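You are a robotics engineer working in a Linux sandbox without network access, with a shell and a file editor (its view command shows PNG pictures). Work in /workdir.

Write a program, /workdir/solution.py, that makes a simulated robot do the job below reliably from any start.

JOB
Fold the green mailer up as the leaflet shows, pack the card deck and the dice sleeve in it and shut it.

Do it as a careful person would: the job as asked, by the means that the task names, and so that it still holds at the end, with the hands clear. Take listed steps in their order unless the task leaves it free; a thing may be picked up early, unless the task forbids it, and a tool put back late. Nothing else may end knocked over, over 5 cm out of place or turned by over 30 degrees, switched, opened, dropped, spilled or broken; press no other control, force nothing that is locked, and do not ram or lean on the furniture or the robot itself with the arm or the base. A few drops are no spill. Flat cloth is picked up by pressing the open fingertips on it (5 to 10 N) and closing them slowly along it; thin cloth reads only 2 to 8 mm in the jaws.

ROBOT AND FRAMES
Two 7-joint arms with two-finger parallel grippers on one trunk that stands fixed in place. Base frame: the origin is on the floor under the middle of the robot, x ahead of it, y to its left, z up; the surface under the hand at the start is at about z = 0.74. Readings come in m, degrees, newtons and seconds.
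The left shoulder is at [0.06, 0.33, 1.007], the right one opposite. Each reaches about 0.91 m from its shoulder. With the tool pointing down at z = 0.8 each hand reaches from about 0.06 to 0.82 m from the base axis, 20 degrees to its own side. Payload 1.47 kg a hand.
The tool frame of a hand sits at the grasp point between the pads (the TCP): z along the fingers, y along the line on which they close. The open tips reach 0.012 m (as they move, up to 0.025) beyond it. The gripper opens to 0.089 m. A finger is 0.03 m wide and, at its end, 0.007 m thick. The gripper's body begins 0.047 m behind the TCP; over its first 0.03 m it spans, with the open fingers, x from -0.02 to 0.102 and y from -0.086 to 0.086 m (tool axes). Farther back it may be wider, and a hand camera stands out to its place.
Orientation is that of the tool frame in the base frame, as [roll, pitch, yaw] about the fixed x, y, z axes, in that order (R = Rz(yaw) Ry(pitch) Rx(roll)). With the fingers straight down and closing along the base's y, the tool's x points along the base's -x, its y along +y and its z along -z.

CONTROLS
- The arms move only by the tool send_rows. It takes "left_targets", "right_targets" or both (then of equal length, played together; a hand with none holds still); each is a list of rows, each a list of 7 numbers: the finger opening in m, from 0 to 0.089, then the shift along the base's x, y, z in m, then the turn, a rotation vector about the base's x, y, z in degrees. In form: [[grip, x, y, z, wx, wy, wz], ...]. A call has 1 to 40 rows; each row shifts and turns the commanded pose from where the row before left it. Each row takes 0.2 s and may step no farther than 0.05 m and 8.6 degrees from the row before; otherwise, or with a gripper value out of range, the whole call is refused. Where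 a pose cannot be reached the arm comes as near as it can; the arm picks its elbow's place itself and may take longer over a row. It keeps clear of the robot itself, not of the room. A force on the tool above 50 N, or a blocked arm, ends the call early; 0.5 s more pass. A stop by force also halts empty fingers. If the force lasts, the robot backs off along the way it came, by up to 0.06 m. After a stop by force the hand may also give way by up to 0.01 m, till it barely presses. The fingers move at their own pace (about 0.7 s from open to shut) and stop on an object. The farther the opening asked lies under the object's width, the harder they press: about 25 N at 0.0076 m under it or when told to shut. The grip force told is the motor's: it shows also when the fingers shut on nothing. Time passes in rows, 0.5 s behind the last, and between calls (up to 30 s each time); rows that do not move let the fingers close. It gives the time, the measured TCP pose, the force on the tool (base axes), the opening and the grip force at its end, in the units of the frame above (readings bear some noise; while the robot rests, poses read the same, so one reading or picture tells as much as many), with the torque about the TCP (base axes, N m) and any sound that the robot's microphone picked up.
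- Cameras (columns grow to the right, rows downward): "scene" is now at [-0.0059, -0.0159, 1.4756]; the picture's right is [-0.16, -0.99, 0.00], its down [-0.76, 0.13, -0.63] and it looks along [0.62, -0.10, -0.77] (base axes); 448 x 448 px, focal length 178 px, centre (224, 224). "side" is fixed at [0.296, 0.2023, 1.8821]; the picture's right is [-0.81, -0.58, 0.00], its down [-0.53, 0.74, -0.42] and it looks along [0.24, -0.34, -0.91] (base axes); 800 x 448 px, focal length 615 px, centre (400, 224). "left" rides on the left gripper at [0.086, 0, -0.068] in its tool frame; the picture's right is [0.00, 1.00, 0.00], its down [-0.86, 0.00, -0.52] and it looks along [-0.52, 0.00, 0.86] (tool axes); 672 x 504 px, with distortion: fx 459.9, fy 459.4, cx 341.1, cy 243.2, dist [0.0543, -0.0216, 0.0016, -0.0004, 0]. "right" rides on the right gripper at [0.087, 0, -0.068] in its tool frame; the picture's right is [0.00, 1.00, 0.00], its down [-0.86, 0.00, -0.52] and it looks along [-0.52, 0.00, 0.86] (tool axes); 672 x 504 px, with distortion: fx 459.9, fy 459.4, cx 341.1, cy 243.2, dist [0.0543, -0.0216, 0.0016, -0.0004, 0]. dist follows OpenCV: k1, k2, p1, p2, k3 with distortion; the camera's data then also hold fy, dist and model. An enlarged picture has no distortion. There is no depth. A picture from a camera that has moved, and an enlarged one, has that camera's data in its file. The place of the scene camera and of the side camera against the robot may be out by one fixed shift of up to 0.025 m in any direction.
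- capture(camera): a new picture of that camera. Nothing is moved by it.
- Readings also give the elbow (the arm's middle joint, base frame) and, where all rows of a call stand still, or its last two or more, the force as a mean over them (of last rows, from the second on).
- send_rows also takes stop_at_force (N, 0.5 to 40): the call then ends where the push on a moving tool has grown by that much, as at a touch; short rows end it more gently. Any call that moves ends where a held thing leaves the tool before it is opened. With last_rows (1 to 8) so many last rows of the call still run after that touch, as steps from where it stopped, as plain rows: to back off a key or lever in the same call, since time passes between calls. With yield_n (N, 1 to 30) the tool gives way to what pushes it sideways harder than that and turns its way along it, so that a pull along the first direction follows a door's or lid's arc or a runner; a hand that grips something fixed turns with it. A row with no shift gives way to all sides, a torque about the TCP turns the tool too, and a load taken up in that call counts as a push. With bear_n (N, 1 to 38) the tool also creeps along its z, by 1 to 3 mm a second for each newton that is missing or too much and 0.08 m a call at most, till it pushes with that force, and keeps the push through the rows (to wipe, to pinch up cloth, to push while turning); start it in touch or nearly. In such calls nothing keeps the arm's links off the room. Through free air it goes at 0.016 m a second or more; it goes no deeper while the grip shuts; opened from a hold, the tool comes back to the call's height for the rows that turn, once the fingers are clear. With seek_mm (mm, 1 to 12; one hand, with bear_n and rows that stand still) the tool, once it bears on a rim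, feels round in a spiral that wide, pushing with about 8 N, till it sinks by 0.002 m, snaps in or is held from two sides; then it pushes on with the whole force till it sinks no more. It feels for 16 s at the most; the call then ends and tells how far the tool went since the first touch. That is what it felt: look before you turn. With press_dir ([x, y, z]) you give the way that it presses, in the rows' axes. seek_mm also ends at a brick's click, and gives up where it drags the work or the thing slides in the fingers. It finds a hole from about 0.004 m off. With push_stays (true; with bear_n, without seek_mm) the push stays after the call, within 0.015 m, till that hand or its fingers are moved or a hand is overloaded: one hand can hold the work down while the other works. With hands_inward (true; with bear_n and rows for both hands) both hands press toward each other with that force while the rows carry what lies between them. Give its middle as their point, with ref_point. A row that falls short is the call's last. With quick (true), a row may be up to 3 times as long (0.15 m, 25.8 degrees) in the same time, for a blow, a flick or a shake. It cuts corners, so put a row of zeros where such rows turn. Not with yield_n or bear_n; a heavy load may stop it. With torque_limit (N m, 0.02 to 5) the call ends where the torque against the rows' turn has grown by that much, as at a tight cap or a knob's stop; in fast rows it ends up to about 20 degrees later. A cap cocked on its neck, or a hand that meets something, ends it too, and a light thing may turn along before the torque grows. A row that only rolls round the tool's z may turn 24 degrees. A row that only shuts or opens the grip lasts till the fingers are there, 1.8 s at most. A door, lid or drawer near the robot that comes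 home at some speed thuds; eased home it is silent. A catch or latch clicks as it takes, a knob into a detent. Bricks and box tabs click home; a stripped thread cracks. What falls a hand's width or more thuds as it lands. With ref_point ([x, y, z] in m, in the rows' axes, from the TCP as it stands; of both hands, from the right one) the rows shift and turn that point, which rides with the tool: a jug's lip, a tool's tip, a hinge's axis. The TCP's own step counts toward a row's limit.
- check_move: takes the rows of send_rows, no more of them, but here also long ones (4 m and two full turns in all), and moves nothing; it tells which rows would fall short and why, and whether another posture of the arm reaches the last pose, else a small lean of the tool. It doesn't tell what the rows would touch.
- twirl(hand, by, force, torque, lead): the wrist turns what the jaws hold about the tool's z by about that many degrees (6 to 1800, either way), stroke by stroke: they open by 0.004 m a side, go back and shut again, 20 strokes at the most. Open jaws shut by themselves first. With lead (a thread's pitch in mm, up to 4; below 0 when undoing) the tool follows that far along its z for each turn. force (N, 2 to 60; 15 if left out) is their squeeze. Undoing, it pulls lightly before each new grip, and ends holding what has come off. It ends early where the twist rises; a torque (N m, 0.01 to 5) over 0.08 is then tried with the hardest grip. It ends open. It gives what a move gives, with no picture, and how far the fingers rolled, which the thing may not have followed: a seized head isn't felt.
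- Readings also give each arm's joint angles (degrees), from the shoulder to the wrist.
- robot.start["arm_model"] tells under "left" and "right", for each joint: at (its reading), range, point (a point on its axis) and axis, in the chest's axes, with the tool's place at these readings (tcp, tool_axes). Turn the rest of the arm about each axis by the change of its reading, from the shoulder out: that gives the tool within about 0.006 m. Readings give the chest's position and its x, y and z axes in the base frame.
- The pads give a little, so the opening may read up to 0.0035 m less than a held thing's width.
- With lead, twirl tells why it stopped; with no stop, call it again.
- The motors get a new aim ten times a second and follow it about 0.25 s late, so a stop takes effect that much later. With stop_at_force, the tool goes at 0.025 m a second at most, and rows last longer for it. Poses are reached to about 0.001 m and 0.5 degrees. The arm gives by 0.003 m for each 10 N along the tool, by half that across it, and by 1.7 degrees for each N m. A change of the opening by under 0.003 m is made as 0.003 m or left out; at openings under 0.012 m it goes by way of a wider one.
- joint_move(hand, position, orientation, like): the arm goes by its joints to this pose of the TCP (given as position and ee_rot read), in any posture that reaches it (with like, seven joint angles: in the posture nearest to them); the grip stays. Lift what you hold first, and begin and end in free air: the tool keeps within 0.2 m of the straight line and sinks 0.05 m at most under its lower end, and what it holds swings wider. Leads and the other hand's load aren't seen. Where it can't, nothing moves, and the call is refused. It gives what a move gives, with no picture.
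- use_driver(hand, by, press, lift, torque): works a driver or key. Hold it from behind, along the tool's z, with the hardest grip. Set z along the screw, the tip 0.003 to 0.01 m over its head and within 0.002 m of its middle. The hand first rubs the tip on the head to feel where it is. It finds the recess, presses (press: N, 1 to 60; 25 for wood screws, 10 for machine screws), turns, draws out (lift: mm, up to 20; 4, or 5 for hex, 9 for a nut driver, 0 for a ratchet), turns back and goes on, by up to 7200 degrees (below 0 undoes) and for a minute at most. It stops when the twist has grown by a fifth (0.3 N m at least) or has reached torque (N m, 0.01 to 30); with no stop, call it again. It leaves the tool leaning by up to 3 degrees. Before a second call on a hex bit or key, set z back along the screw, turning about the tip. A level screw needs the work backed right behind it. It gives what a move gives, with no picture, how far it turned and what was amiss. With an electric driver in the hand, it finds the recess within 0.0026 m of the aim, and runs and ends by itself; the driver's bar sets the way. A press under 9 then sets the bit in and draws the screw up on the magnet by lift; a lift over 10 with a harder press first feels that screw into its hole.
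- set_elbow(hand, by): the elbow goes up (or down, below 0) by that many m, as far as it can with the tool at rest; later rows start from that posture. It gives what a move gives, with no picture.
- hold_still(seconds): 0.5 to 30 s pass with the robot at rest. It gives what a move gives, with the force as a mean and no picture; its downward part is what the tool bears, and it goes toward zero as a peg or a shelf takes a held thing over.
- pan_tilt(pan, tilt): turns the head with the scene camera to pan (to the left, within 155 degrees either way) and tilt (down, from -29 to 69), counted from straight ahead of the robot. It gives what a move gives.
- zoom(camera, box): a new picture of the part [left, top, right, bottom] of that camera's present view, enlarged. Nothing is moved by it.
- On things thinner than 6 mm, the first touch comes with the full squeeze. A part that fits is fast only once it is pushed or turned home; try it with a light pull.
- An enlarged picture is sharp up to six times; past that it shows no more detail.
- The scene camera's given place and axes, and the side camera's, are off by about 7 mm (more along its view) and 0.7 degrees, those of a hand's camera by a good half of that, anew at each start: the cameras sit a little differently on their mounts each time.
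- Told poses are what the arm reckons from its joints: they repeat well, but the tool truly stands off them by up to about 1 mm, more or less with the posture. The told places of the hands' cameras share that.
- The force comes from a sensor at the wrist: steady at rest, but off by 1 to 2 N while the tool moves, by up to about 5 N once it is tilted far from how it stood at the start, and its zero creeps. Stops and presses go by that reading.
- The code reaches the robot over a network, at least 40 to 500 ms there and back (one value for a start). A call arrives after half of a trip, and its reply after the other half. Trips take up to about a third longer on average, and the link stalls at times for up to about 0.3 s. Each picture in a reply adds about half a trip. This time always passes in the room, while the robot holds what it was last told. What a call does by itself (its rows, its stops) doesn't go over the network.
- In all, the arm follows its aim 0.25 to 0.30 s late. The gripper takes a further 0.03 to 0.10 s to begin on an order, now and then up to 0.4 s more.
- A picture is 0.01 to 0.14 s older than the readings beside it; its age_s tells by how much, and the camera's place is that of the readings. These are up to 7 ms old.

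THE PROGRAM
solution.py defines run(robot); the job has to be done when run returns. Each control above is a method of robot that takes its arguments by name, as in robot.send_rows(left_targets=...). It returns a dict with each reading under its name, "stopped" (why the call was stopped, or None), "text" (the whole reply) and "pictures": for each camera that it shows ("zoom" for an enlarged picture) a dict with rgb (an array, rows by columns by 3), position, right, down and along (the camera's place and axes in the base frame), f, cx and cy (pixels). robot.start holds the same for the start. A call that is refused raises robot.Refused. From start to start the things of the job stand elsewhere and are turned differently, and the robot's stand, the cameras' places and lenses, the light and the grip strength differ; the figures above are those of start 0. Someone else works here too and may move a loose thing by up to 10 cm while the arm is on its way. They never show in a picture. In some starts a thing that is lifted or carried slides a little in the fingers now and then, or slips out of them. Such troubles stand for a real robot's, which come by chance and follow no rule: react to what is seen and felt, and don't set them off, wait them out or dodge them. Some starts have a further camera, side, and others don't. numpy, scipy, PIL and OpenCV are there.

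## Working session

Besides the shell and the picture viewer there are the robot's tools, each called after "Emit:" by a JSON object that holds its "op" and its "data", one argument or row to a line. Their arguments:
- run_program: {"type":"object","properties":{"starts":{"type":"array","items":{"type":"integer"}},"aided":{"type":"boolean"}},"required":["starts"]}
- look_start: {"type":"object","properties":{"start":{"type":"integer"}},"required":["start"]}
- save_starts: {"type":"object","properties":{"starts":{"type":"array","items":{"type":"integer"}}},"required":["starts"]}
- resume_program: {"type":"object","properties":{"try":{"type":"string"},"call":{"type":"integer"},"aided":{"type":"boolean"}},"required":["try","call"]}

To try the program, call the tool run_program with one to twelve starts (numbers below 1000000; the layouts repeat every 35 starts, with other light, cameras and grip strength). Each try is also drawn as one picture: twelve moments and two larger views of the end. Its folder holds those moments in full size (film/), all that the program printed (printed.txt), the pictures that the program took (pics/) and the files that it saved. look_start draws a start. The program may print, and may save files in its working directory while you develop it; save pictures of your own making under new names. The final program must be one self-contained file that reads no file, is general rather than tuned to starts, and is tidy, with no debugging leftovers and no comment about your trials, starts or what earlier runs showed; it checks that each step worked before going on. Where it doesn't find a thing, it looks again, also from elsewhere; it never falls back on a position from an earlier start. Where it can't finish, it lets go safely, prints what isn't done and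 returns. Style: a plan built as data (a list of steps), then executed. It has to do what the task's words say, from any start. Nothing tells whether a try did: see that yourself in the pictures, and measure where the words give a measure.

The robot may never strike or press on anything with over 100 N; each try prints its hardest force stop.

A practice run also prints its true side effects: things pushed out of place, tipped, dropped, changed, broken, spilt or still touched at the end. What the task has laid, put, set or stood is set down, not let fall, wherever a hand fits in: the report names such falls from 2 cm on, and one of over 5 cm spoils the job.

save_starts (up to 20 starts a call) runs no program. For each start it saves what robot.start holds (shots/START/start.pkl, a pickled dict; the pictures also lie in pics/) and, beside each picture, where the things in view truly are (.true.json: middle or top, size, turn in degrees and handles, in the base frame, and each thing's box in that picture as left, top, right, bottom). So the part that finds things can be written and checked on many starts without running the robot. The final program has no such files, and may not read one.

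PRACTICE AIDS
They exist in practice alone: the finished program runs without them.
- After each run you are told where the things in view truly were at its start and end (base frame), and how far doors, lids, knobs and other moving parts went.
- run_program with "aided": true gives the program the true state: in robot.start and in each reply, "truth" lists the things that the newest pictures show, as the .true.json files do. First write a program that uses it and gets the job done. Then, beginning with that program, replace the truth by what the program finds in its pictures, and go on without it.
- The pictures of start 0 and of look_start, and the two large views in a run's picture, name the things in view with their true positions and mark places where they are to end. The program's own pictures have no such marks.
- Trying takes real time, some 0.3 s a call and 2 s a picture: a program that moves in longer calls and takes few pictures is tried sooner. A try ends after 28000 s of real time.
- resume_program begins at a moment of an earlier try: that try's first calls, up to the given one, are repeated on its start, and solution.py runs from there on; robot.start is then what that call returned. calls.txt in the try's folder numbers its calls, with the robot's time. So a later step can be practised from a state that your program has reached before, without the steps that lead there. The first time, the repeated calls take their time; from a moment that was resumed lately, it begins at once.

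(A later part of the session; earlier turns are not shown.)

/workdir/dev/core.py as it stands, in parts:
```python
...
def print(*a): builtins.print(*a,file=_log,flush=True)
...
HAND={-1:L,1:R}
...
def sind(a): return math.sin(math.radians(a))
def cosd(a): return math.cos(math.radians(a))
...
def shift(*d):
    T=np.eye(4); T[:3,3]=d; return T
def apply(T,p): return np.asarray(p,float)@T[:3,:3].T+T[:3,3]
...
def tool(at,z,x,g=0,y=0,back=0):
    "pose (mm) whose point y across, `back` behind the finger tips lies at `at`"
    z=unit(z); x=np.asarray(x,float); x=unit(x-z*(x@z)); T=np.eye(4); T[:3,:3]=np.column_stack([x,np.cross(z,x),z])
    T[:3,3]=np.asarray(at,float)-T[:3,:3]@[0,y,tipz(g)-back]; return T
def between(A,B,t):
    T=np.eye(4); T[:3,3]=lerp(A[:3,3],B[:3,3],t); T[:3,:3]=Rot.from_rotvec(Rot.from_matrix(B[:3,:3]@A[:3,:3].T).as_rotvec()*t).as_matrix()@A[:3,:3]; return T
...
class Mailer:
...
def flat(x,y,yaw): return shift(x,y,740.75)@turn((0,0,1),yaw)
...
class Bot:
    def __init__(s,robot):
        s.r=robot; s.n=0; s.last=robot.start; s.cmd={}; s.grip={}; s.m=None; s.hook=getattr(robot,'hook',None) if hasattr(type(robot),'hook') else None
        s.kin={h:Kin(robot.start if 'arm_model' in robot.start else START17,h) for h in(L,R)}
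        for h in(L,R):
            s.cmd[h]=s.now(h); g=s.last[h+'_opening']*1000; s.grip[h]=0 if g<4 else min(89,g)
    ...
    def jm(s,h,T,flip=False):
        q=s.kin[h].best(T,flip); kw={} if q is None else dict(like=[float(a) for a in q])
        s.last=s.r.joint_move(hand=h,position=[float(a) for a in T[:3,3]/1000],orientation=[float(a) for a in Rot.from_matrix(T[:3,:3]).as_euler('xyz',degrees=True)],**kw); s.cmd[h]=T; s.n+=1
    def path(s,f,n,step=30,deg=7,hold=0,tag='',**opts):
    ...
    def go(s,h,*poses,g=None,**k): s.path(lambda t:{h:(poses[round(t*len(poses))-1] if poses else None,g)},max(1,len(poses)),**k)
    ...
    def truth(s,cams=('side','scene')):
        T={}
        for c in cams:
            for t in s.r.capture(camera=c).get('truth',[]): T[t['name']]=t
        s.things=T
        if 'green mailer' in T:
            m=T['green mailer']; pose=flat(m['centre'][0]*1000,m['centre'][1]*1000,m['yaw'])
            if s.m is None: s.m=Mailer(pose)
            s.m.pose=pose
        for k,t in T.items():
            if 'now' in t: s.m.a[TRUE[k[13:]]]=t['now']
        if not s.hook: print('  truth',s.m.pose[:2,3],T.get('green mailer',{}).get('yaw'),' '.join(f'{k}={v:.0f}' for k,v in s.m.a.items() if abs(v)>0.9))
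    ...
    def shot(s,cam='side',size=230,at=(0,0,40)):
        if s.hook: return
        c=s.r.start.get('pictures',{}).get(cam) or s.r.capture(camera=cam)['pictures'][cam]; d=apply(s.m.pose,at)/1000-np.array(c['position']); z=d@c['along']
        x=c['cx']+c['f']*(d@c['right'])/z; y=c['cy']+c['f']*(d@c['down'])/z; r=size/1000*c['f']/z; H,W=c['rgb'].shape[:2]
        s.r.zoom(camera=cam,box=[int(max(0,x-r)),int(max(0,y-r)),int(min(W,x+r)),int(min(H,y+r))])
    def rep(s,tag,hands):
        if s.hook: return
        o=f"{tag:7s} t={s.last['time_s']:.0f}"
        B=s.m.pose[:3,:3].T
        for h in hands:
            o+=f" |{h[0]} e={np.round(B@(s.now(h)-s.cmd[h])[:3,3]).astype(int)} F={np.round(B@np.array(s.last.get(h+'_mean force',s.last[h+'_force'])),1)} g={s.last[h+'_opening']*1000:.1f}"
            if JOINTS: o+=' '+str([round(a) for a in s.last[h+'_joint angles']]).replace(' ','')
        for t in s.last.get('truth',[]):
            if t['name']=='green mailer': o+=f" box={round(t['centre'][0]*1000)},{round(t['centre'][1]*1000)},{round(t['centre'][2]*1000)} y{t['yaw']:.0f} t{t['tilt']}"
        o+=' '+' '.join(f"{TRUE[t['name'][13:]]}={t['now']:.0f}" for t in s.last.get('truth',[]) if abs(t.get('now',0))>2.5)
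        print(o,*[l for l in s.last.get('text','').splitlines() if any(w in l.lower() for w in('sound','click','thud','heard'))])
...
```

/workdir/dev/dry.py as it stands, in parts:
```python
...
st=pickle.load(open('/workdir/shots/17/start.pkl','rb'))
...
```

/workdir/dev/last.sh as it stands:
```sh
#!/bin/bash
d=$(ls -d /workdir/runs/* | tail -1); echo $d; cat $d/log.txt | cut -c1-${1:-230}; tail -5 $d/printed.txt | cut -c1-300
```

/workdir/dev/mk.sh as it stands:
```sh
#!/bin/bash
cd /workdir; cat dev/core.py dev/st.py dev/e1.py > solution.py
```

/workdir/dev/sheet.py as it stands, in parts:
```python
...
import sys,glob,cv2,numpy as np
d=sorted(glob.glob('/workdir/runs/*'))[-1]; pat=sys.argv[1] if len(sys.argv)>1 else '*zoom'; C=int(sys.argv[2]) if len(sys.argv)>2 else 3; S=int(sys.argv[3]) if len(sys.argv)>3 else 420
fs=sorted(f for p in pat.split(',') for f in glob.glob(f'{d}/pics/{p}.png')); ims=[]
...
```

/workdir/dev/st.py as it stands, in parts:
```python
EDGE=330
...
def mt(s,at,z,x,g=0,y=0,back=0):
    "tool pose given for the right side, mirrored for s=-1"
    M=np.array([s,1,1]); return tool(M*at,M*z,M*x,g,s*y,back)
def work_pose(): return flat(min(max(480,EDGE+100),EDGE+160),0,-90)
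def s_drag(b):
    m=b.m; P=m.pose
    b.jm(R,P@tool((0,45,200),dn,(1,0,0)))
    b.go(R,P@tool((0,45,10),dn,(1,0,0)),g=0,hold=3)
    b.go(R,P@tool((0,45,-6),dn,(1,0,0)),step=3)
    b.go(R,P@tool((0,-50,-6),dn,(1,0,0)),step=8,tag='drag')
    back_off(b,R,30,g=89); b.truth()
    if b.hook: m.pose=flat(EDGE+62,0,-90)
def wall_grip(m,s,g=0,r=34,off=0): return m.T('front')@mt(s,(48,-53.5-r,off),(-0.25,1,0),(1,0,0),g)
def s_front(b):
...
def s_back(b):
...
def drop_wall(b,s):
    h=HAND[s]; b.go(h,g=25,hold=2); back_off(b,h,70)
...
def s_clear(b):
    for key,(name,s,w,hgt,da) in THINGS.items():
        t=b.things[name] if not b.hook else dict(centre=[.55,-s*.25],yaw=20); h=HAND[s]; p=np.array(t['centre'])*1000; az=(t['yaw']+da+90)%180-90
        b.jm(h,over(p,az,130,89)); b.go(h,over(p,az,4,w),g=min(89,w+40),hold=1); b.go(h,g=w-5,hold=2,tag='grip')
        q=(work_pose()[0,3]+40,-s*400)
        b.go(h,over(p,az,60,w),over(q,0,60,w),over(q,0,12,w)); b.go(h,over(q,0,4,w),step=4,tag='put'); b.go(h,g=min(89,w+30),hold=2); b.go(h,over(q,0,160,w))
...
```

```bash
cd /workdir; dev/last.sh | sed 's/F=\[/F[/; s/  */ /g; s/box=.* t[0-9] //; s/[fb]earr=[0-9]* *//g' | tail -14
```

```text
unroll t=203 |r e=[0 0 0] F[0.4 0.1 0.1] g=1.9 innerl=7 front=86 topl=8 outerl=17 fearl=92 bearl=85 back=69
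up t=207 |l e=[ 1 0 -1] F[-1.6 0.1 -0.8] g=0.0 innerl=6 topl=6 front=86 outerl=85 bearl=88 fearl=92 back=69
in0 t=209 |l e=[ 0 1 -1] F[-2.5 -0.3 -0.4] g=46.7 topl=17 innerl=13 front=86 outerl=92 bearl=95 fearl=113 back=69
a60 t=211 |l e=[-1 0 -1] F[-2.2 0.3 0.3] g=46.7 topl=51 innerl=12 outerl=92 front=86 fearl=117 bearl=100 back=69
a90 t=213 |l e=[-1 0 -1] F[-0.9 -0.3 1.2] g=47.1 topl=57 innerl=40 outerl=91 fearl=102 bearl=99 front=86 back=69
a110 t=214 |l e=[-1 1 0] F[-0.8 -0.1 1.3] g=41.0 topl=46 innerl=72 outerl=91 fearl=97 bearl=96 front=86 back=68 
a135 t=215 |l e=[0 0 1] F[ 0.2 -2.2 5.1] g=32.7 topl=36 innerl=102 outerl=90 fearl=92 bearl=92 front=86 back=68 
a155 t=217 |l e=[2 1 7] F[ 1.6 -6.7 17.8] g=27.7 topl=32 innerl=113 outerl=90 fearl=92 bearl=89 front=86 back=68 
a170 t=218 |l e=[4 1 7] F[ 5. -4.2 15. ] g=21.7 topl=36 innerl=119 outerl=90 fearl=92 bearl=90 front=85 back=68 
sq t=221 |l e=[1 2 3] F[ 3.3 -2.7 11.5] g=10.6 innerl=125 topl=47 outerl=90 fearl=90 bearl=90 front=85 back=68
sq0 t=223 |l e=[0 1 3] F[-0.4 -1.1 7.1] g=8.0 innerl=126 topl=50 outerl=90 fearl=90 bearl=90 front=85 back=68
open t=225 |l e=[5 2 7] F[ 4.3 -1.8 5.9] g=22.8 topl=41 innerl=114 outerl=90 fearl=90 bearl=89 front=85 back=68 
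off t=227 |l e=[ 5 -4 -7] F[ 7.4 -3. -6.2] g=24.3 box=513,32,786 y-100 t26 topl=32 innerl=111 outerl=90 bearl=89 fearl=90 front=91 outerr=25 back=68
 truth [512. 35.] -99.0 front=84 back=68 fearl=90 bearl=89 outerl=89 topl=29 innerl=108 wingl=1 outerr=24
```

```bash
cd /workdir; cat > dev/last.sh <<'EOF'
#!/bin/bash
# log of the last run, with call numbers. usage: last.sh [tail lines] [regex of things to drop]
python3 - "$@" <<'PY'
import sys,glob,re
d=sorted(glob.glob('/workdir/runs/*'))[-1]; C=[(int(l.split()[0]),float(l.split()[1])) for l in open(d+'/calls.txt') if l[0].isdigit() and 'capture' not in l and 'zoom' not in l]
print(d); out=[]
for l in open(d+'/log.txt'):
    m=re.search(r't=([\d.]+)',l)
    if m and C: l=l.replace(m[0],'#%d'%min(C,key=lambda c:abs(c[1]-float(m[1])))[0],1)
    if len(sys.argv)>2: l=re.sub(sys.argv[2],'',l)
    out.append(re.sub(' +',' ',l).replace('[ ','[').rstrip()[:230])
print('\n'.join(out[-int(sys.argv[1]) if len(sys.argv)>1 else 0:])); print(open(d+'/printed.txt').read()[-700:])
PY
EOF
sed -i "s/t={s.last\['time_s'\]:.0f}/t={s.last['time_s']:.1f}/" dev/core.py; dev/last.sh 5 | cut -c1-60
cat > dev/e1.py <<'EOF'
def run(robot):
    b=Bot(robot); b.m=m=Mailer(work_pose()); b.m.a.update(front=86,back=70,fearl=90,fearr=90,bearl=85,bearr=85); b.truth(); P=m.pose
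    b.grip[L]=0
    for k in range(2): b.go(L,shift(0,0,-4)@b.cmd[L],step=2,hold=2,tag='push')
    b.go(L,shift(0,0,7)@b.cmd[L],step=2,hold=2,tag='ease')
    drop_wall(b,1)
    B=lambda v,z=50: P@mt(1,(70,v,z),(-.8,-.5,-1),(1,-1,0))
    b.go(R,P@mt(1,(240,-50,140),(-0.25,0,-1),(1,0,0))); b.jm(R,shift(0,-120,60)@B(130)); b.go(R,B(130),B(100),g=0,tag='behind')
    b.go(L,g=10,hold=3,tag='loose')
    for v in(85,78,72): b.go(R,B(v),step=4,hold=2,tag='upright')
    b.go(L,g=0,hold=3,tag='sq')
    for k in range(3): b.go(L,shift(0,0,-4)@b.cmd[L],step=2,hold=2,tag='push')
    b.shot(size=150)
EOF
dev/mk.sh
```

```text
/workdir/runs/019_start17
sq #107 |l e=[1 2 3] F=[3.3 -2.7 11.5] g=10.6 box=506,9,741 
sq0 #110 |l e=[0 1 3] F=[-0.4 -1.1 7.1] g=8.0 box=506,8,741 
open #111 |l e=[5 2 7] F=[4.3 -1.8 5.9] g=22.8 box=507,10,74
off #112 |l e=[5 -4 -7] F=[7.4 -3. -6.2] g=24.3 box=513,32,7
 truth [512. 35.] -99.0 fron#40 back=68 fearl=90 bearl=89 ou
```

Emit:
{"op": "resume_program", "data": {
  "try": "019_start17",
  "call": 110,
  "aided": true
}}

```text
start 17: the program ran to its end; ended at 254 s after 20 calls; force stops 0; side effects: mo box back is still touched; mo box right dust is still touched; mo box left side is still touched; mo box left inner is still touched; picture: runs/020_start17/film.png
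truly, at the start (base frame, m): green mailer middle [0.474, -0.071, 0.741], turned -90.0 degrees; card deck middle [0.562, 0.214, 0.749], turned 42.0 degrees; green mailer inside top [0.478, -0.071, 0.742], turned -90.0 degrees; dice sleeve middle [0.578, -0.377, 0.751], turned 0.0 degrees; green mailer left inner wall middle [0.475, 0.117, 0.741], turned to 0.0 degrees (shut 90.0, open 0.0); green mailer left wall top middle [0.475, 0.084, 0.741], turned to 0.0 degrees (shut 90.0, open 0.0); green mailer left outer wall middle [0.475, 0.051, 0.741], turned to -0.0 degrees (shut 90.0, open 0.0); green mailer left front ear middle [0.392, 0.041, 0.741], turned to -0.0 degrees (shut 90.0, open 0.0); green mailer left back ear middle [0.557, 0.041, 0.741], turned to 0.0 degrees (shut 90.0, open 0.0); green mailer right front ear middle [0.391, -0.182, 0.741], turned to -0.0 degrees (shut 90.0, open 0.0); green mailer right wall top middle [0.473, -0.226, 0.741], turned to 0.0 degrees (shut 90.0, open 0.0); green mailer right outer wall middle [0.473, -0.193, 0.741], turned to -0.0 degrees (shut 90.0, open 0.0); green mailer right inner wall middle [0.473, -0.259, 0.741], turned to 0.0 degrees (shut 90.0, open 0.0); green mailer front wall middle [0.39, -0.071, 0.741], turned to 0.0 degrees (shut 90.0, open 0.0); green mailer right back ear middle [0.556, -0.183, 0.741], turned to 0.0 degrees (shut 90.0, open 0.0); green mailer left lid wing middle [0.643, 0.034, 0.741], turned to 0.0 degrees (shut 90.0, open 0.0)
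truly, at the end (base frame, m): green mailer middle [0.498, 0.015, 0.741], turned -108.0 degrees; card deck middle [0.52, 0.4, 0.749], turned 90.0 degrees; green mailer inside top [0.502, 0.014, 0.742], turned -108.0 degrees; dice sleeve middle [0.52, -0.401, 0.751], turned 0.0 degrees; green mailer left inner wall middle [0.525, 0.098, 0.775], turned to 125.0 degrees (shut 90.0, open 0.0); green mailer left outer wall middle [0.526, 0.102, 0.772], turned to 90.2 degrees (shut 90.0, open 0.0); green mailer left wall top middle [0.525, 0.1, 0.804], turned to 54.5 degrees (shut 90.0, open 0.0); green mailer left front ear middle [0.492, 0.11, 0.774], turned to 89.6 degrees (shut 90.0, open 0.0); green mailer left back ear middle [0.566, 0.086, 0.777], turned to 89.9 degrees (shut 90.0, open 0.0); green mailer right lid wing middle [0.538, -0.108, 0.852], turned to 12.8 degrees (shut 90.0, open 0.0); green mailer right back ear middle [0.512, -0.084, 0.777], turned to 85.1 degrees (shut 90.0, open 0.0); green mailer lid middle [0.575, -0.01, 0.85], turned to 19.5 degrees (shut 90.0, open 0.0); green mailer back wall middle [0.561, -0.005, 0.77], turned to 66.9 degrees (shut 90.0, open 0.0); green mailer left lid wing middle [0.607, 0.091, 0.851], turned to 1.2 degrees (shut 90.0, open 0.0); green mailer front wall middle [0.443, 0.033, 0.771], turned to 81.0 degrees (shut 90.0, open 0.0); green mailer right outer wall middle [0.461, -0.101, 0.741], turned to 0.6 degrees (shut 90.0, open 0.0)
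truly, parts that move: green mailer left inner wall turns from 90 (shut) to 0 (open) degrees: 0 at the start, 0 to 126.8 on the way, 125 at the end; green mailer left wall top turns from 90 (shut) to 0 (open) degrees: 0 at the start, 0 to 57.4 on the way, 54.5 at the end; green mailer left outer wall turns from 90 (shut) to 0 (open) degrees: -0 at the start, -0 to 92.2 on the way, 90.2 at the end; green mailer left front ear turns from 90 (shut) to 0 (open) degrees: -0 at the start, -0 to 117.3 on the way, 89.6 at the end; green mailer left back ear turns from 90 (shut) to 0 (open) degrees: 0 at the start, 0 to 100.2 on the way, 89.9 at the end; green mailer right front ear turns from 90 (shut) to 0 (open) degrees: -0 at the start, -0 to 89.8 on the way, 89.7 at the end; green mailer right wall top turns from 90 (shut) to 0 (open) degrees: 0 at the start, 0 to 0.6 on the way, 0.6 at the end; green mailer right outer wall turns from 90 (shut) to 0 (open) degrees: -0 at the start, -0 to 5.8 on the way, 0.6 at the end
```

```bash
cd /workdir; sed -i "s/r't=(\[/r' t=([/; s/'#%d'/' #%d'/" dev/last.sh; dev/last.sh 14 '[fb]earr=\d+|,741'
```

```text
/workdir/runs/020_start17
 truth [506. 8.] -103.0 front=85 back=68 fearl=90 bearl=90 outerl=90 topl=50 innerl=126 wingl=1
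push #113 |l e=[0 0 4] F=[-1.5 -5.7 16.3] g=8.0 box=506,8 y-103 t0 innerl=126 topl=51 outerl=90 fearl=90 bearl=90 front=85 back=67
push #114 |l e=[0 1 6] F=[-1.7 -7.9 21.8] g=7.6 box=506,8 y-103 t0 innerl=125 outerl=90 topl=52 fearl=90 bearl=90 front=85 back=67
ease #115 |l e=[0 0 0] F=[0.4 0.5 5.5] g=7.6 box=506,8 y-103 t0 innerl=125 outerl=90 topl=53 fearl=90 bearl=90 front=85 back=67
behind #120 |r e=[1 1 0] F=[0.6 1.6 1. ] g=0.0 box=505,8 y-103 t0 innerl=125 outerl=90 topl=52 fearl=90 bearl=90 wingr=11 lid=13 back=67 front=85
loose #121 |l e=[0 -1 1] F=[0.6 -0.8 2.1] g=15.2 box=503,12 y-105 t0 innerl=119 topl=48 outerl=90 fearl=90 bearl=90 wingr=9 lid=10 front=81 back=67
upright #122 |r e=[0 0 1] F=[-0.4 1.4 -0.5] g=0.0 box=503,13 y-105 t0 innerl=120 topl=47 outerl=90 fearl=90 bearl=90 wingr=13 lid=19 back=67 front=81
upright #123 |r e=[1 2 1] F=[0.8 3.1 -0.5] g=0.0 box=500,14 y-106 t0 innerl=120 topl=47 outerl=90 fearl=90 bearl=90 wingr=13 lid=19 back=67 front=81
upright #124 |r e=[2 3 1] F=[1.9 3.8 0.3] g=0.0 box=498,15 y-108 t0 innerl=120 topl=47 outerl=90 fearl=90 bearl=90 wingr=13 lid=19 back=68 front=81
sq #125 |l e=[-2 -2 1] F=[-0.8 -3.3 4.6] g=16.0 box=498,15 y-108 t0 innerl=121 topl=47 outerl=90 fearl=90 bearl=90 wingr=13 lid=19 back=68 front=81
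push #126 |l e=[-5 -1 3] F=[-5.6 -6.8 16.2] g=9.1 box=498,15 y-108 t0 innerl=127 outerl=90 topl=52 fearl=90 bearl=90 wingr=13 lid=19 back=68 front=81
push #127 |l e=[-5 -1 7] F=[-6.6 -11.7 25. ] g=8.4 box=498,15 y-108 t0 innerl=126 outerl=90 topl=54 fearl=90 bearl=90 wingr=13 lid=19 back=67 front=81
push #128 |l e=[-5 1 8] F=[-6.7 -10.6 25.7] g=8.4 box=498,15 y-108 t0 innerl=125 outerl=90 topl=54 fearl=90 bearl=90 wingr=13 lid=19 back=67 front=81
```

```bash
cd /workdir
python3 - <<'EOF'
import cv2,numpy as np
ims=[cv2.imread(f'/workdir/shots/{i}/pics/000_scene.png')[110:370,60:390] for i in range(20)]
for i,m in enumerate(ims): cv2.putText(m,str(i),(4,14),0,.5,(0,255,255))
cv2.imwrite('/tmp/s.png',np.vstack([np.hstack(ims[i:i+5]) for i in range(0,20,5)]))
EOF
```

```text
(no output)
```

View /tmp/s.png

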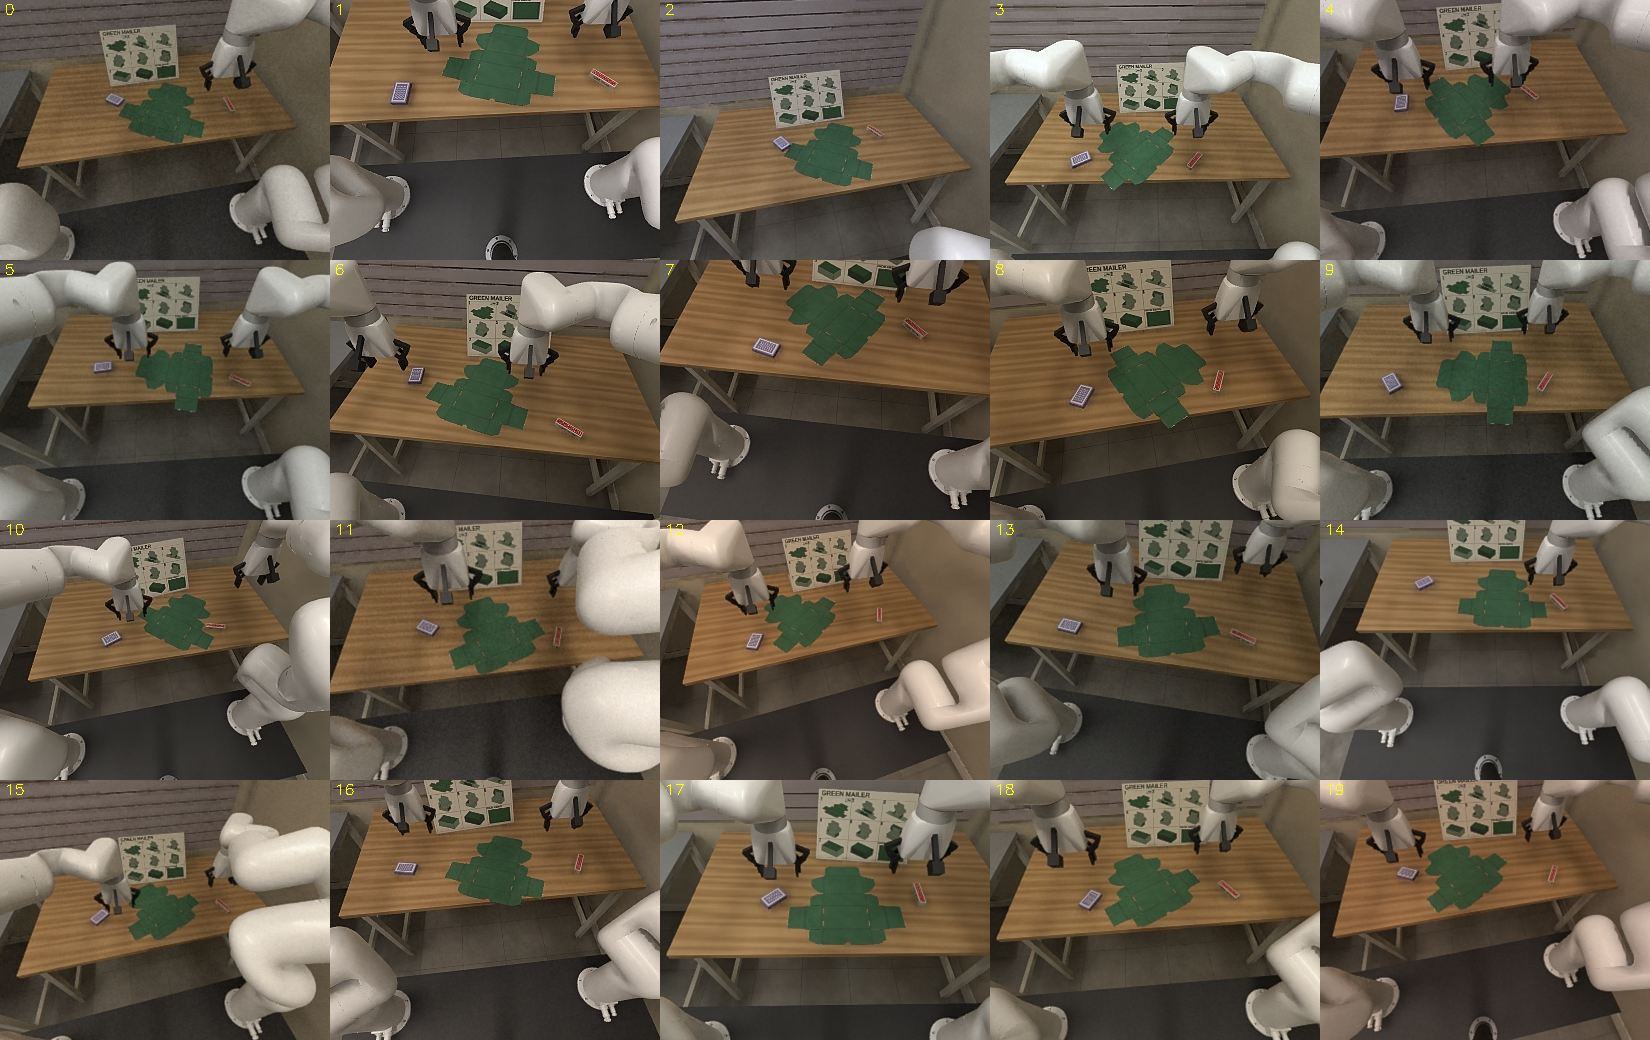

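```bash
cd /workdir; python3 - <<'EOF'
p='/workdir/dev/st.py'; s=open(p).read()
a=s.index("def s_drag(b):"); z=s.index("def wall_grip")
s=s[:a]+'''def find_edge(b):
    global EDGE
    if b.hook: return
    import cv2
    c=b.r.start['pictures']['scene']; X,Y=np.meshgrid(np.arange(180,520,2.),np.arange(-500,500,10.))
    d=np.dstack([X,Y,X*0+740])/1000-c['position']; z=d@c['along']
    I=cv2.remap(c['rgb'],np.float32(c['cx']+c['f']*(d@c['right'])/z-.5),np.float32(c['cy']+c['f']*(d@c['down'])/z-.5),cv2.INTER_LINEAR).astype(float)
    w=np.quantile(np.clip(I[...,0]-I[...,2],0,None),.6,axis=0); EDGE=float(X[0,np.argmax(w>0.65*np.median(w[-30:]))])+5; print('edge',EDGE)
def s_drag(b):
    m=b.m; G=flat(EDGE+62,0,-90)
    def tips(P,z):
        return {HAND[s]:(tool(apply(P,(s*120,10,z)),(0,s*.12,-1),(cosd(-35*s),sind(-35*s),0)),0) for s in(-1,1)}
    for h,(T,g) in tips(m.pose,140).items(): b.jm(h,T)
    for k in range(4):
        P=m.pose; D=np.linalg.inv(G)@P; ang=abs(math.degrees(math.atan2(D[1,0],D[0,0])))
        if abs(D[1,3])<10 and abs(D[0,3])<30 and ang<4: break
        b.path(lambda t:tips(P,10),1,hold=2); b.path(lambda t:tips(P,-6),1,step=4)
        n=int(max(ang/4,np.linalg.norm(D[:2,3])/10))+2
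        b.path(lambda t:tips(between(P,G,t*1.1),-6),n,tag='drag'); b.path(lambda t:tips(between(P,G,1.1),30),1); b.truth()
        if b.hook: m.pose=G
    b.go(L,G@mt(-1,(200,-50,140),(-0.25,0,-1),(1,0,0))); b.go(R,G@tool((100,30,100),(-0.25,0,-1),(1,0,0)),g=89)
'''+s[z:]
open(p,'w').write(s)
EOF
cat > dev/e1.py <<'EOF'
def run(robot):
    b=Bot(robot); b.truth(('scene',)); find_edge(b)
    if b.hook: b.m=Mailer(flat(EDGE+184,-71,-10))
    s_clear(b); s_drag(b); s_front(b); s_back(b); b.go(R,tag='end')
EOF
sed -i "s/        for c in cams:/        for c in [c for c in cams if c!='side' or s.side]:/; s/s.r=robot; s.n=0;/s.r=robot; s.n=0; s.side='pictures' not in robot.start or 'side' in robot.start['pictures'] or 'arm_model' not in robot.start;/" dev/core.py
cat > dev/many.sh <<'EOF'
#!/bin/bash
# many.sh N regex : matching log lines of the last N runs
for d in $(ls -d /workdir/runs/* | tail -$1); do echo "== $(basename $d) $(tail -2 $d/printed.txt | cut -c1-200)"; grep -E "$2" $d/log.txt | sed -E 's/ +/ /g; s/\[ /[/g' | cut -c1-${3:-200}; done
EOF
chmod +x dev/many.sh; dev/mk.sh; python3 dev/dry.py 330 | sed 's/|.*//' | grep -v 'pad./table=-[56]'
```

```text
3 grip l:pad-/table=3 
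5 put l:pad-/table=3 
10 grip r:pad-/table=4 
12 put r:pad-/table=4 
18  l:pad-/table=-7 r:pad+/table=-7 
19 drag l:pad-/table=-7 r:pad+/table=-7 l:bak/bearl=2 r:bak/base=3 
38 near r:pad+/table=2 
39 on r:pad+/table=2 r:cam/wingr=2 
48 bover r:J7lim=2 
```

Emit:
{"op": "run_program", "data": {
  "starts": [2,5,8,13],
  "aided": true
}}

```text
start 2: the program crashed; ended at 1 s after 2 calls; force stops 0; side effects: none; picture: runs/021_start2/film.png
truly, at the start (base frame, m): green mailer middle [0.598, -0.132, 0.741], turned -119.0 degrees; card deck middle [0.743, 0.091, 0.751], turned 124.0 degrees; green mailer inside top [0.601, -0.134, 0.742], turned -119.0 degrees; dice sleeve middle [0.735, -0.438, 0.751], turned -151.0 degrees
truly, at the end (base frame, m): green mailer middle [0.598, -0.132, 0.741], turned -119.0 degrees; card deck middle [0.743, 0.091, 0.751], turned 124.0 degrees; green mailer inside top [0.601, -0.134, 0.742], turned -119.0 degrees; dice sleeve middle [0.735, -0.438, 0.751], turned -151.0 degrees
Traceback (most recent call last):
  File "solution.py", line 273, in run
    s_clear(b); s_drag(b); s_front(b); s_back(b); b.go(R,tag='end')
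    ~~~~~~~^^^
  File "solution.py", line 247, in s_clear
    b.jm(h,over(p,az,130,89)); b.go(h,over(p,az,4,w),g=min(89,w+40),hold=1); b.go(h,g=w-5,hold=2,tag='grip')
    ~~~~^^^^^^^^^^^^^^^^^^^^^
  File "solution.py", line 94, in jm
    s.last=s.r.joint_move(hand=h,position=[float(a) for a in T[:3,3]/1000],orientation=[float(a) for a in Rot.from_matrix(T[:3,:3]).as_euler('xyz',degrees=True)],**kw); s.cmd[h]=T; s.n+=1
           ~~~~~~~~~~~~~~^^^^^^^^^^^^^^^^^^^^^^^^^^^^^^^^^^^^^^^^^^^^^^^^^^^^^^^^^^^^^^^^^^^^^^^^^^^^^^^^^^^^^^^^^^^^^^^^^^^^^^^^^^^^^^^^^^^^^^^^^^^^^^^^^^^^^^^^^^^^^^
Refused: it found no way there; nothing moved

start 5: the program ran to its end; ended at 119 s after 65 calls; force stops 0; side effects: none; picture: runs/021_start5/film.png
truly, at the start (base frame, m): green mailer middle [0.576, -0.162, 0.741], turned -14.0 degrees; card deck middle [0.63, 0.289, 0.749], turned -174.0 degrees; green mailer inside top [0.577, -0.158, 0.742], turned -14.0 degrees; dice sleeve middle [0.5, -0.395, 0.751], turned 54.0 degrees; green mailer left front ear middle [0.447, -0.215, 0.741], turned to -0.0 degrees (shut 90.0, open 0.0); green mailer front wall middle [0.555, -0.244, 0.741], turned to 0.0 degrees (shut 90.0, open 0.0); green mailer left lid wing middle [0.515, 0.028, 0.741], turned to 0.0 degrees (shut 90.0, open 0.0); green mailer left outer wall middle [0.458, -0.132, 0.741], turned to -0.0 degrees (shut 90.0, open 0.0); green mailer left wall top middle [0.425, -0.124, 0.741], turned to -0.0 degrees (shut 90.0, open 0.0); green mailer left back ear middle [0.488, -0.054, 0.741], turned to 0.0 degrees (shut 90.0, open 0.0); green mailer left inner wall middle [0.393, -0.116, 0.741], turned to -0.0 degrees (shut 90.0, open 0.0); green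 mailer right front ear middle [0.664, -0.27, 0.741], turned to -0.0 degrees (shut 90.0, open 0.0); green mailer tuck flap middle [0.636, 0.079, 0.741], turned to -0.0 degrees (shut 90.0, open 0.0); green mailer lid middle [0.617, 0.001, 0.741], turned to -0.0 degrees (shut 90.0, open 0.0); green mailer back wall middle [0.597, -0.08, 0.741], turned to -0.0 degrees (shut 90.0, open 0.0); green mailer right outer wall middle [0.694, -0.192, 0.741], turned to -0.0 degrees (shut 90.0, open 0.0)
truly, at the end (base frame, m): green mailer middle [0.52, 0.001, 0.741], turned -93.0 degrees; card deck middle [0.555, 0.399, 0.749], turned -90.0 degrees; green mailer inside top [0.524, 0.001, 0.742], turned -93.0 degrees; dice sleeve middle [0.556, -0.4, 0.751], turned 0.0 degrees; green mailer right back ear middle [0.579, -0.114, 0.768], turned to -10.7 degrees (shut 90.0, open 0.0); green mailer right lid wing middle [0.597, -0.109, 0.853], turned to 0.4 degrees (shut 90.0, open 0.0); green mailer right inner wall middle [0.511, -0.187, 0.742], turned to -0.0 degrees (shut 90.0, open 0.0); green mailer right wall top middle [0.512, -0.154, 0.742], turned to 0.2 degrees (shut 90.0, open 0.0); green mailer right outer wall middle [0.514, -0.121, 0.741], turned to 0.6 degrees (shut 90.0, open 0.0); green mailer right front ear middle [0.455, -0.108, 0.77], turned to -1.2 degrees (shut 90.0, open 0.0); green mailer left inner wall middle [0.53, 0.189, 0.742], turned to 1.2 degrees (shut 90.0, open 0.0); green mailer left front ear middle [0.467, 0.116, 0.77], turned to -1.1 degrees (shut 90.0, open 0.0); green mailer back wall middle [0.581, -0.002, 0.771], turned to 75.7 degrees (shut 90.0, open 0.0); green mailer left wall top middle [0.528, 0.156, 0.741], turned to 1.2 degrees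 (shut 90.0, open 0.0); green mailer lid middle [0.602, -0.003, 0.852], turned to -0.3 degrees (shut 90.0, open 0.0); green mailer left outer wall middle [0.526, 0.123, 0.741], turned to 0.0 degrees (shut 90.0, open 0.0)
truly, parts that move: green mailer left front ear turns from 90 (shut) to 0 (open) degrees: -0 at the start, -8.8 to -0 on the way, -1.1 at the end; green mailer front wall turns from 90 (shut) to 0 (open) degrees: 0 at the start, -0.4 to 145.4 on the way, 79.6 at the end; green mailer left lid wing turns from 90 (shut) to 0 (open) degrees: 0 at the start, 0 to 1.3 on the way, 1.3 at the end; green mailer left outer wall turns from 90 (shut) to 0 (open) degrees: -0 at the start, -0 to 2.2 on the way, 0 at the end; green mailer left wall top turns from 90 (shut) to 0 (open) degrees: -0 at the start, -0 to 6 on the way, 1.2 at the end; green mailer left back ear turns from 90 (shut) to 0 (open) degrees: 0 at the start, 0 to 1.4 on the way, 1.4 at the end; green mailer left inner wall turns from 90 (shut) to 0 (open) degrees: -0 at the start, -0 to 2.2 on the way, 1.2 at the end; green mailer right front ear turns from 90 (shut) to 0 (open) degrees: -0 at the start, -8.8 to 0.5 on the way, -1.2 at the end

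start 8: the program ran to its end; ended at 123 s after 65 calls; force stops 0; side effects: none; picture: runs/021_start8/film.png
truly, at the start (base frame, m): green mailer middle [0.5, -0.068, 0.741], turned -154.0 degrees; card deck middle [0.467, 0.182, 0.749], turned -117.0 degrees; green mailer inside top [0.502, -0.071, 0.742], turned -154.0 degrees; dice sleeve middle [0.441, -0.356, 0.751], turned -31.0 degrees; green mailer front wall middle [0.464, 0.008, 0.741], turned to 0.0 degrees (shut 90.0, open 0.0); green mailer left front ear middle [0.566, 0.055, 0.741], turned to -0.0 degrees (shut 90.0, open 0.0); green mailer right lid wing middle [0.478, -0.266, 0.741], turned to 0.0 degrees (shut 90.0, open 0.0); green mailer right front ear middle [0.364, -0.041, 0.741], turned to -0.0 degrees (shut 90.0, open 0.0); green mailer right back ear middle [0.435, -0.191, 0.741], turned to 0.0 degrees (shut 90.0, open 0.0); green mailer left outer wall middle [0.61, -0.015, 0.741], turned to -0.0 degrees (shut 90.0, open 0.0); green mailer left wall top middle [0.64, -0.001, 0.741], turned to 0.0 degrees (shut 90.0, open 0.0); green mailer lid middle [0.573, -0.219, 0.741], turned to -0.0 degrees (shut 90.0, open 0.0); green mailer right outer wall middle [0.39, -0.12, 0.741], turned to -0.0 degrees (shut 90.0, open 0.0); green mailer tuck flap middle [0.607, -0.292, 0.741], turned to -0.0 degrees (shut 90.0, open 0.0); green mailer left inner wall middle [0.67, 0.013, 0.741], turned to 0.0 degrees (shut 90.0, open 0.0); green mailer right wall top middle [0.36, -0.135, 0.741], turned to -0.0 degrees (shut 90.0, open 0.0)
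truly, at the end (base frame, m): green mailer middle [0.486, 0.002, 0.741], turned -94.0 degrees; card deck middle [0.52, 0.4, 0.749], turned -90.0 degrees; green mailer inside top [0.49, 0.002, 0.742], turned -94.0 degrees; dice sleeve middle [0.52, -0.4, 0.751], turned 0.0 degrees; green mailer right back ear middle [0.542, -0.114, 0.768], turned to -11.4 degrees (shut 90.0, open 0.0); green mailer right lid wing middle [0.56, -0.11, 0.853], turned to 1.0 degrees (shut 90.0, open 0.0); green mailer right inner wall middle [0.471, -0.185, 0.742], turned to -0.0 degrees (shut 90.0, open 0.0); green mailer right wall top middle [0.474, -0.152, 0.741], turned to 0.3 degrees (shut 90.0, open 0.0); green mailer right outer wall middle [0.476, -0.119, 0.741], turned to 0.3 degrees (shut 90.0, open 0.0); green mailer right front ear middle [0.418, -0.105, 0.77], turned to -1.2 degrees (shut 90.0, open 0.0); green mailer left front ear middle [0.435, 0.119, 0.77], turned to -1.1 degrees (shut 90.0, open 0.0); green mailer left inner wall middle [0.5, 0.19, 0.743], turned to 1.2 degrees (shut 90.0, open 0.0); green mailer back wall middle [0.547, -0.002, 0.771], turned to 75.4 degrees (shut 90.0, open 0.0); green mailer lid middle [0.568, -0.004, 0.852], turned to -0.3 degrees (shut 90.0, open 0.0); green mailer left wall top middle [0.498, 0.157, 0.741], turned to 1.2 degrees (shut 90.0, open 0.0); green mailer left outer wall middle [0.495, 0.124, 0.741], turned to 0.3 degrees (shut 90.0, open 0.0)
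truly, parts that move: green mailer front wall turns from 90 (shut) to 0 (open) degrees: 0 at the start, 0 to 145.4 on the way, 79.5 at the end; green mailer left front ear turns from 90 (shut) to 0 (open) degrees: -0 at the start, -9 to 0.1 on the way, -1.1 at the end; green mailer right lid wing turns from 90 (shut) to 0 (open) degrees: 0 at the start, 0 to 1 on the way, 1 at the end; green mailer right front ear turns from 90 (shut) to 0 (open) degrees: -0 at the start, -9 to -0 on the way, -1.2 at the end; green mailer right back ear turns from 90 (shut) to 0 (open) degrees: 0 at the start, -34.8 to 35 on the way, -11.4 at the end; green mailer left outer wall turns from 90 (shut) to 0 (open) degrees: -0 at the start, -0 to 2 on the way, 0.3 at the end; green mailer left wall top turns from 90 (shut) to 0 (open) degrees: 0 at the start, 0 to 4.3 on the way, 1.2 at the end; green mailer lid turns from 90 (shut) to 0 (open) degrees: -0 at the start, -0.4 to 0.2 on the way, -0.3 at the end

start 13: the program ran to its end; ended at 121 s after 59 calls; force stops 0; side effects: none; picture: runs/021_start13/film.png
truly, at the start (base frame, m): green mailer middle [0.477, 0.025, 0.741], turned -73.0 degrees; card deck middle [0.431, 0.448, 0.749], turned -7.0 degrees; green mailer inside top [0.481, 0.026, 0.742], turned -73.0 degrees; dice sleeve middle [0.485, -0.284, 0.751], turned -112.0 degrees; green mailer right inner wall middle [0.532, -0.155, 0.741], turned to 0.0 degrees (shut 90.0, open 0.0); green mailer left wall top middle [0.432, 0.173, 0.741], turned to 0.0 degrees (shut 90.0, open 0.0); green mailer left inner wall middle [0.423, 0.205, 0.741], turned to 0.0 degrees (shut 90.0, open 0.0); green mailer left outer wall middle [0.442,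 0.142, 0.741], turned to -0.0 degrees (shut 90.0, open 0.0); green mailer right wall top middle [0.522, -0.124, 0.741], turned to 0.0 degrees (shut 90.0, open 0.0); green mailer left front ear middle [0.365, 0.108, 0.741], turned to -0.0 degrees (shut 90.0, open 0.0); green mailer left back ear middle [0.524, 0.156, 0.741], turned to 0.0 degrees (shut 90.0, open 0.0); green mailer right outer wall middle [0.512, -0.092, 0.741], turned to -0.0 degrees (shut 90.0, open 0.0); green mailer right back ear middle [0.589, -0.058, 0.741], turned to 0.0 degrees (shut 90.0, open 0.0); green mailer right lid wing middle [0.669, -0.028, 0.741], turned to 0.0 degrees (shut 90.0, open 0.0); green mailer right front ear middle [0.43, -0.106, 0.741], turned to -0.0 degrees (shut 90.0, open 0.0); green mailer left lid wing middle [0.608, 0.175, 0.741], turned to 0.0 degrees (shut 90.0, open 0.0)
truly, at the end (base frame, m): green mailer middle [0.484, 0.003, 0.741], turned -95.0 degrees; card deck middle [0.518, 0.4, 0.749], turned -90.0 degrees; green mailer inside top [0.488, 0.003, 0.742], turned -95.0 degrees; dice sleeve middle [0.517, -0.4, 0.751], turned 180.0 degrees; green mailer right back ear middle [0.539, -0.114, 0.768], turned to -11.4 degrees (shut 90.0, open 0.0); green mailer right lid wing middle [0.557, -0.109, 0.853], turned to 0.2 degrees (shut 90.0, open 0.0); green mailer right inner wall middle [0.468, -0.184, 0.742], turned to -0.0 degrees (shut 90.0, open 0.0); green mailer right wall top middle [0.47, -0.152, 0.742], turned to 0.2 degrees (shut 90.0, open 0.0); green mailer right outer wall middle [0.473, -0.118, 0.741], turned to 0.5 degrees (shut 90.0, open 0.0); green mailer right front ear middle [0.415, -0.103, 0.77], turned to -1.2 degrees (shut 90.0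, open 0.0); green mailer left front ear middle [0.434, 0.12, 0.77], turned to -1.1 degrees (shut 90.0, open 0.0); green mailer left inner wall middle [0.5, 0.19, 0.742], turned to 1.2 degrees (shut 90.0, open 0.0); green mailer back wall middle [0.545, -0.002, 0.771], turned to 75.7 degrees (shut 90.0, open 0.0); green mailer lid middle [0.565, -0.004, 0.852], turned to -0.4 degrees (shut 90.0, open 0.0); green mailer left wall top middle [0.497, 0.158, 0.741], turned to 1.2 degrees (shut 90.0, open 0.0); green mailer left outer wall middle [0.494, 0.125, 0.741], turned to 0.1 degrees (shut 90.0, open 0.0)
truly, parts that move: green mailer right inner wall turns from 90 (shut) to 0 (open) degrees: 0 at the start, 0 to 0 on the way, -0 at the end; green mailer left wall top turns from 90 (shut) to 0 (open) degrees: 0 at the start, 0 to 4.9 on the way, 1.2 at the end; green mailer left inner wall turns from 90 (shut) to 0 (open) degrees: 0 at the start, 0 to 3.2 on the way, 1.2 at the end; green mailer left outer wall turns from 90 (shut) to 0 (open) degrees: -0 at the start, -0 to 2.1 on the way, 0.1 at the end; green mailer right wall top turns from 90 (shut) to 0 (open) degrees: 0 at the start, 0 to 0.2 on the way, 0.2 at the end; green mailer left front ear turns from 90 (shut) to 0 (open) degrees: -0 at the start, -9.1 to -0 on the way, -1.1 at the end; green mailer left back ear turns from 90 (shut) to 0 (open) degrees: 0 at the start, 0 to 1 on the way, 1 at the end; green mailer right outer wall turns from 90 (shut) to 0 (open) degrees: -0 at the start, -0 to 0.6 on the way, 0.5 at the end
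```

```bash
cd /workdir; dev/many.sh 4 'edge|truth|!!|^drag|^lift|^over|^bover|^end'
```

```text
== 021_start13 
 truth [477. 25.] -73.0 
edge 317.0
drag t=44.4 |l e=[2 6 8] F=[-3. 4.8 14.1] g=0.0 |r e=[0 6 8] F=[2.4 3.7 12.6] g=0.0 box=382,0,741 y-88 t0 
 truth [375. 0.] -88.0 
lift t=65.2 |l e=[0 0 0] F=[0.3 -2.2 0.1] g=60.3 box=383,1,741 y-90 t0 front=70
 truth [383. 1.] -90.0 front=70
over t=81.0 |l e=[0 0 1] F=[-1.9 0.5 1.6] g=2.0 box=384,0,741 y-90 t0 front=145 fearl=-9 fearr=-9
bover t=112.5 |r e=[0 0 0] F=[0.4 0. 1.9] g=2.0 box=477,-2,741 y-90 t0 bearr=-35 back=145 front=80
 truth [484. 3.] -95.0 front=80 back=76 fearl=-1 topl=1 innerl=1 fearr=-1 bearr=-11
end t=120.7 |r e=[0 0 0] F=[-0. -0.4 0.1] g=29.9 box=484,3,741 y-95 t0 bearr=-11 back=76
== 021_start2     raise Refused(got["refused"])
Refused: it found no way there; nothing moved
 truth [598. -132.] -119.0 
edge 409.0
== 021_start5 
 truth [576. -162.] -14.0 
edge 417.0
drag t=42.5 |l e=[3 -2 9] F=[-1.7 -3.5 13.8] g=0.0 |r e=[7 1 8] F=[5. -0.7 11.3] g=0.0 box=488,13,741 y-80 t0 
 truth [483. 15.] -81.0 
drag t=48.5 |l e=[-1 2 8] F=[-5.4 -4.1 17.2] g=0.0 |r e=[-1 6 8] F=[-1. 3.8 9.4] g=0.0 box=484,2,741 y-88 t0 
 truth [481. 1.] -88.0 
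lift t=67.0 |l e=[0 0 1] F=[-1.3 -2.7 -0.5] g=60.4 box=487,2,741 y-89 t0 front=72
 truth [487. 2.] -89.0 front=72
over t=81.9 |l e=[0 1 1] F=[2.6 -1.1 1.5] g=1.9 box=487,2,741 y-89 t0 front=145 fearl=-9 fearr=-9
bover t=111.9 |r e=[0 0 0] F=[-0.3 -0.1 2.2] g=1.9 box=518,-1,741 y-90 t0 bearr=-35 back=146 front=80
 truth [520. 1.] -93.0 front=80 back=76 fearl=-1 topl=1 innerl=1 fearr=-1 bearr=-11
end t=119.3 |r e=[0 0 -1] F=[-0.4 -0.3 0.7] g=30.0 box=520,1,741 y-93 t0 bearr=-11 back=76
== 021_start8 
 truth [500. -68.] -154.0 
edge 341.0
drag t=44.3 |l e=[-6 6 8] F=[-4.1 3.7 12.1] g=0.0 |r e=[-2 2 8] F=[4.4 3.8 16.5] g=0.0 box=433,-3,741 y-105 t0 
 truth [429. -1.] -104.0 
drag t=50.6 |l e=[-1 7 8] F=[-1.8 5.9 12. ] g=0.0 |r e=[-1 2 8] F=[3.4 -3.1 16.6] g=0.0 box=412,-1,741 y-94 t0 
 truth [409. -1.] -93.0 
lift t=69.2 |l e=[1 0 1] F=[-0.2 -1.4 0.5] g=60.4 box=414,-1,741 y-95 t0 front=73
 truth [414. -1.] -95.0 front=73
over t=83.2 |l e=[0 0 1] F=[-0.1 0.1 2.6] g=2.1 box=415,-2,741 y-95 t0 front=145 fearl=-9 fearr=-9
bover t=115.6 |r e=[1 0 0] F=[0.4 0.7 2.1] g=2.1 box=480,-2,741 y-90 t0 bearr=-35 back=145 front=80
 truth [486. 2.] -94.0 front=80 back=75 fearl=-1 topl=1 innerl=1 fearr=-1 bearr=-11 wingr=1
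end t=122.9 |r e=[1 0 -1] F=[0.2 0.2 0.8] g=30.0 box=486,2,741 y-94 t0 bearr=-11 back=75
```

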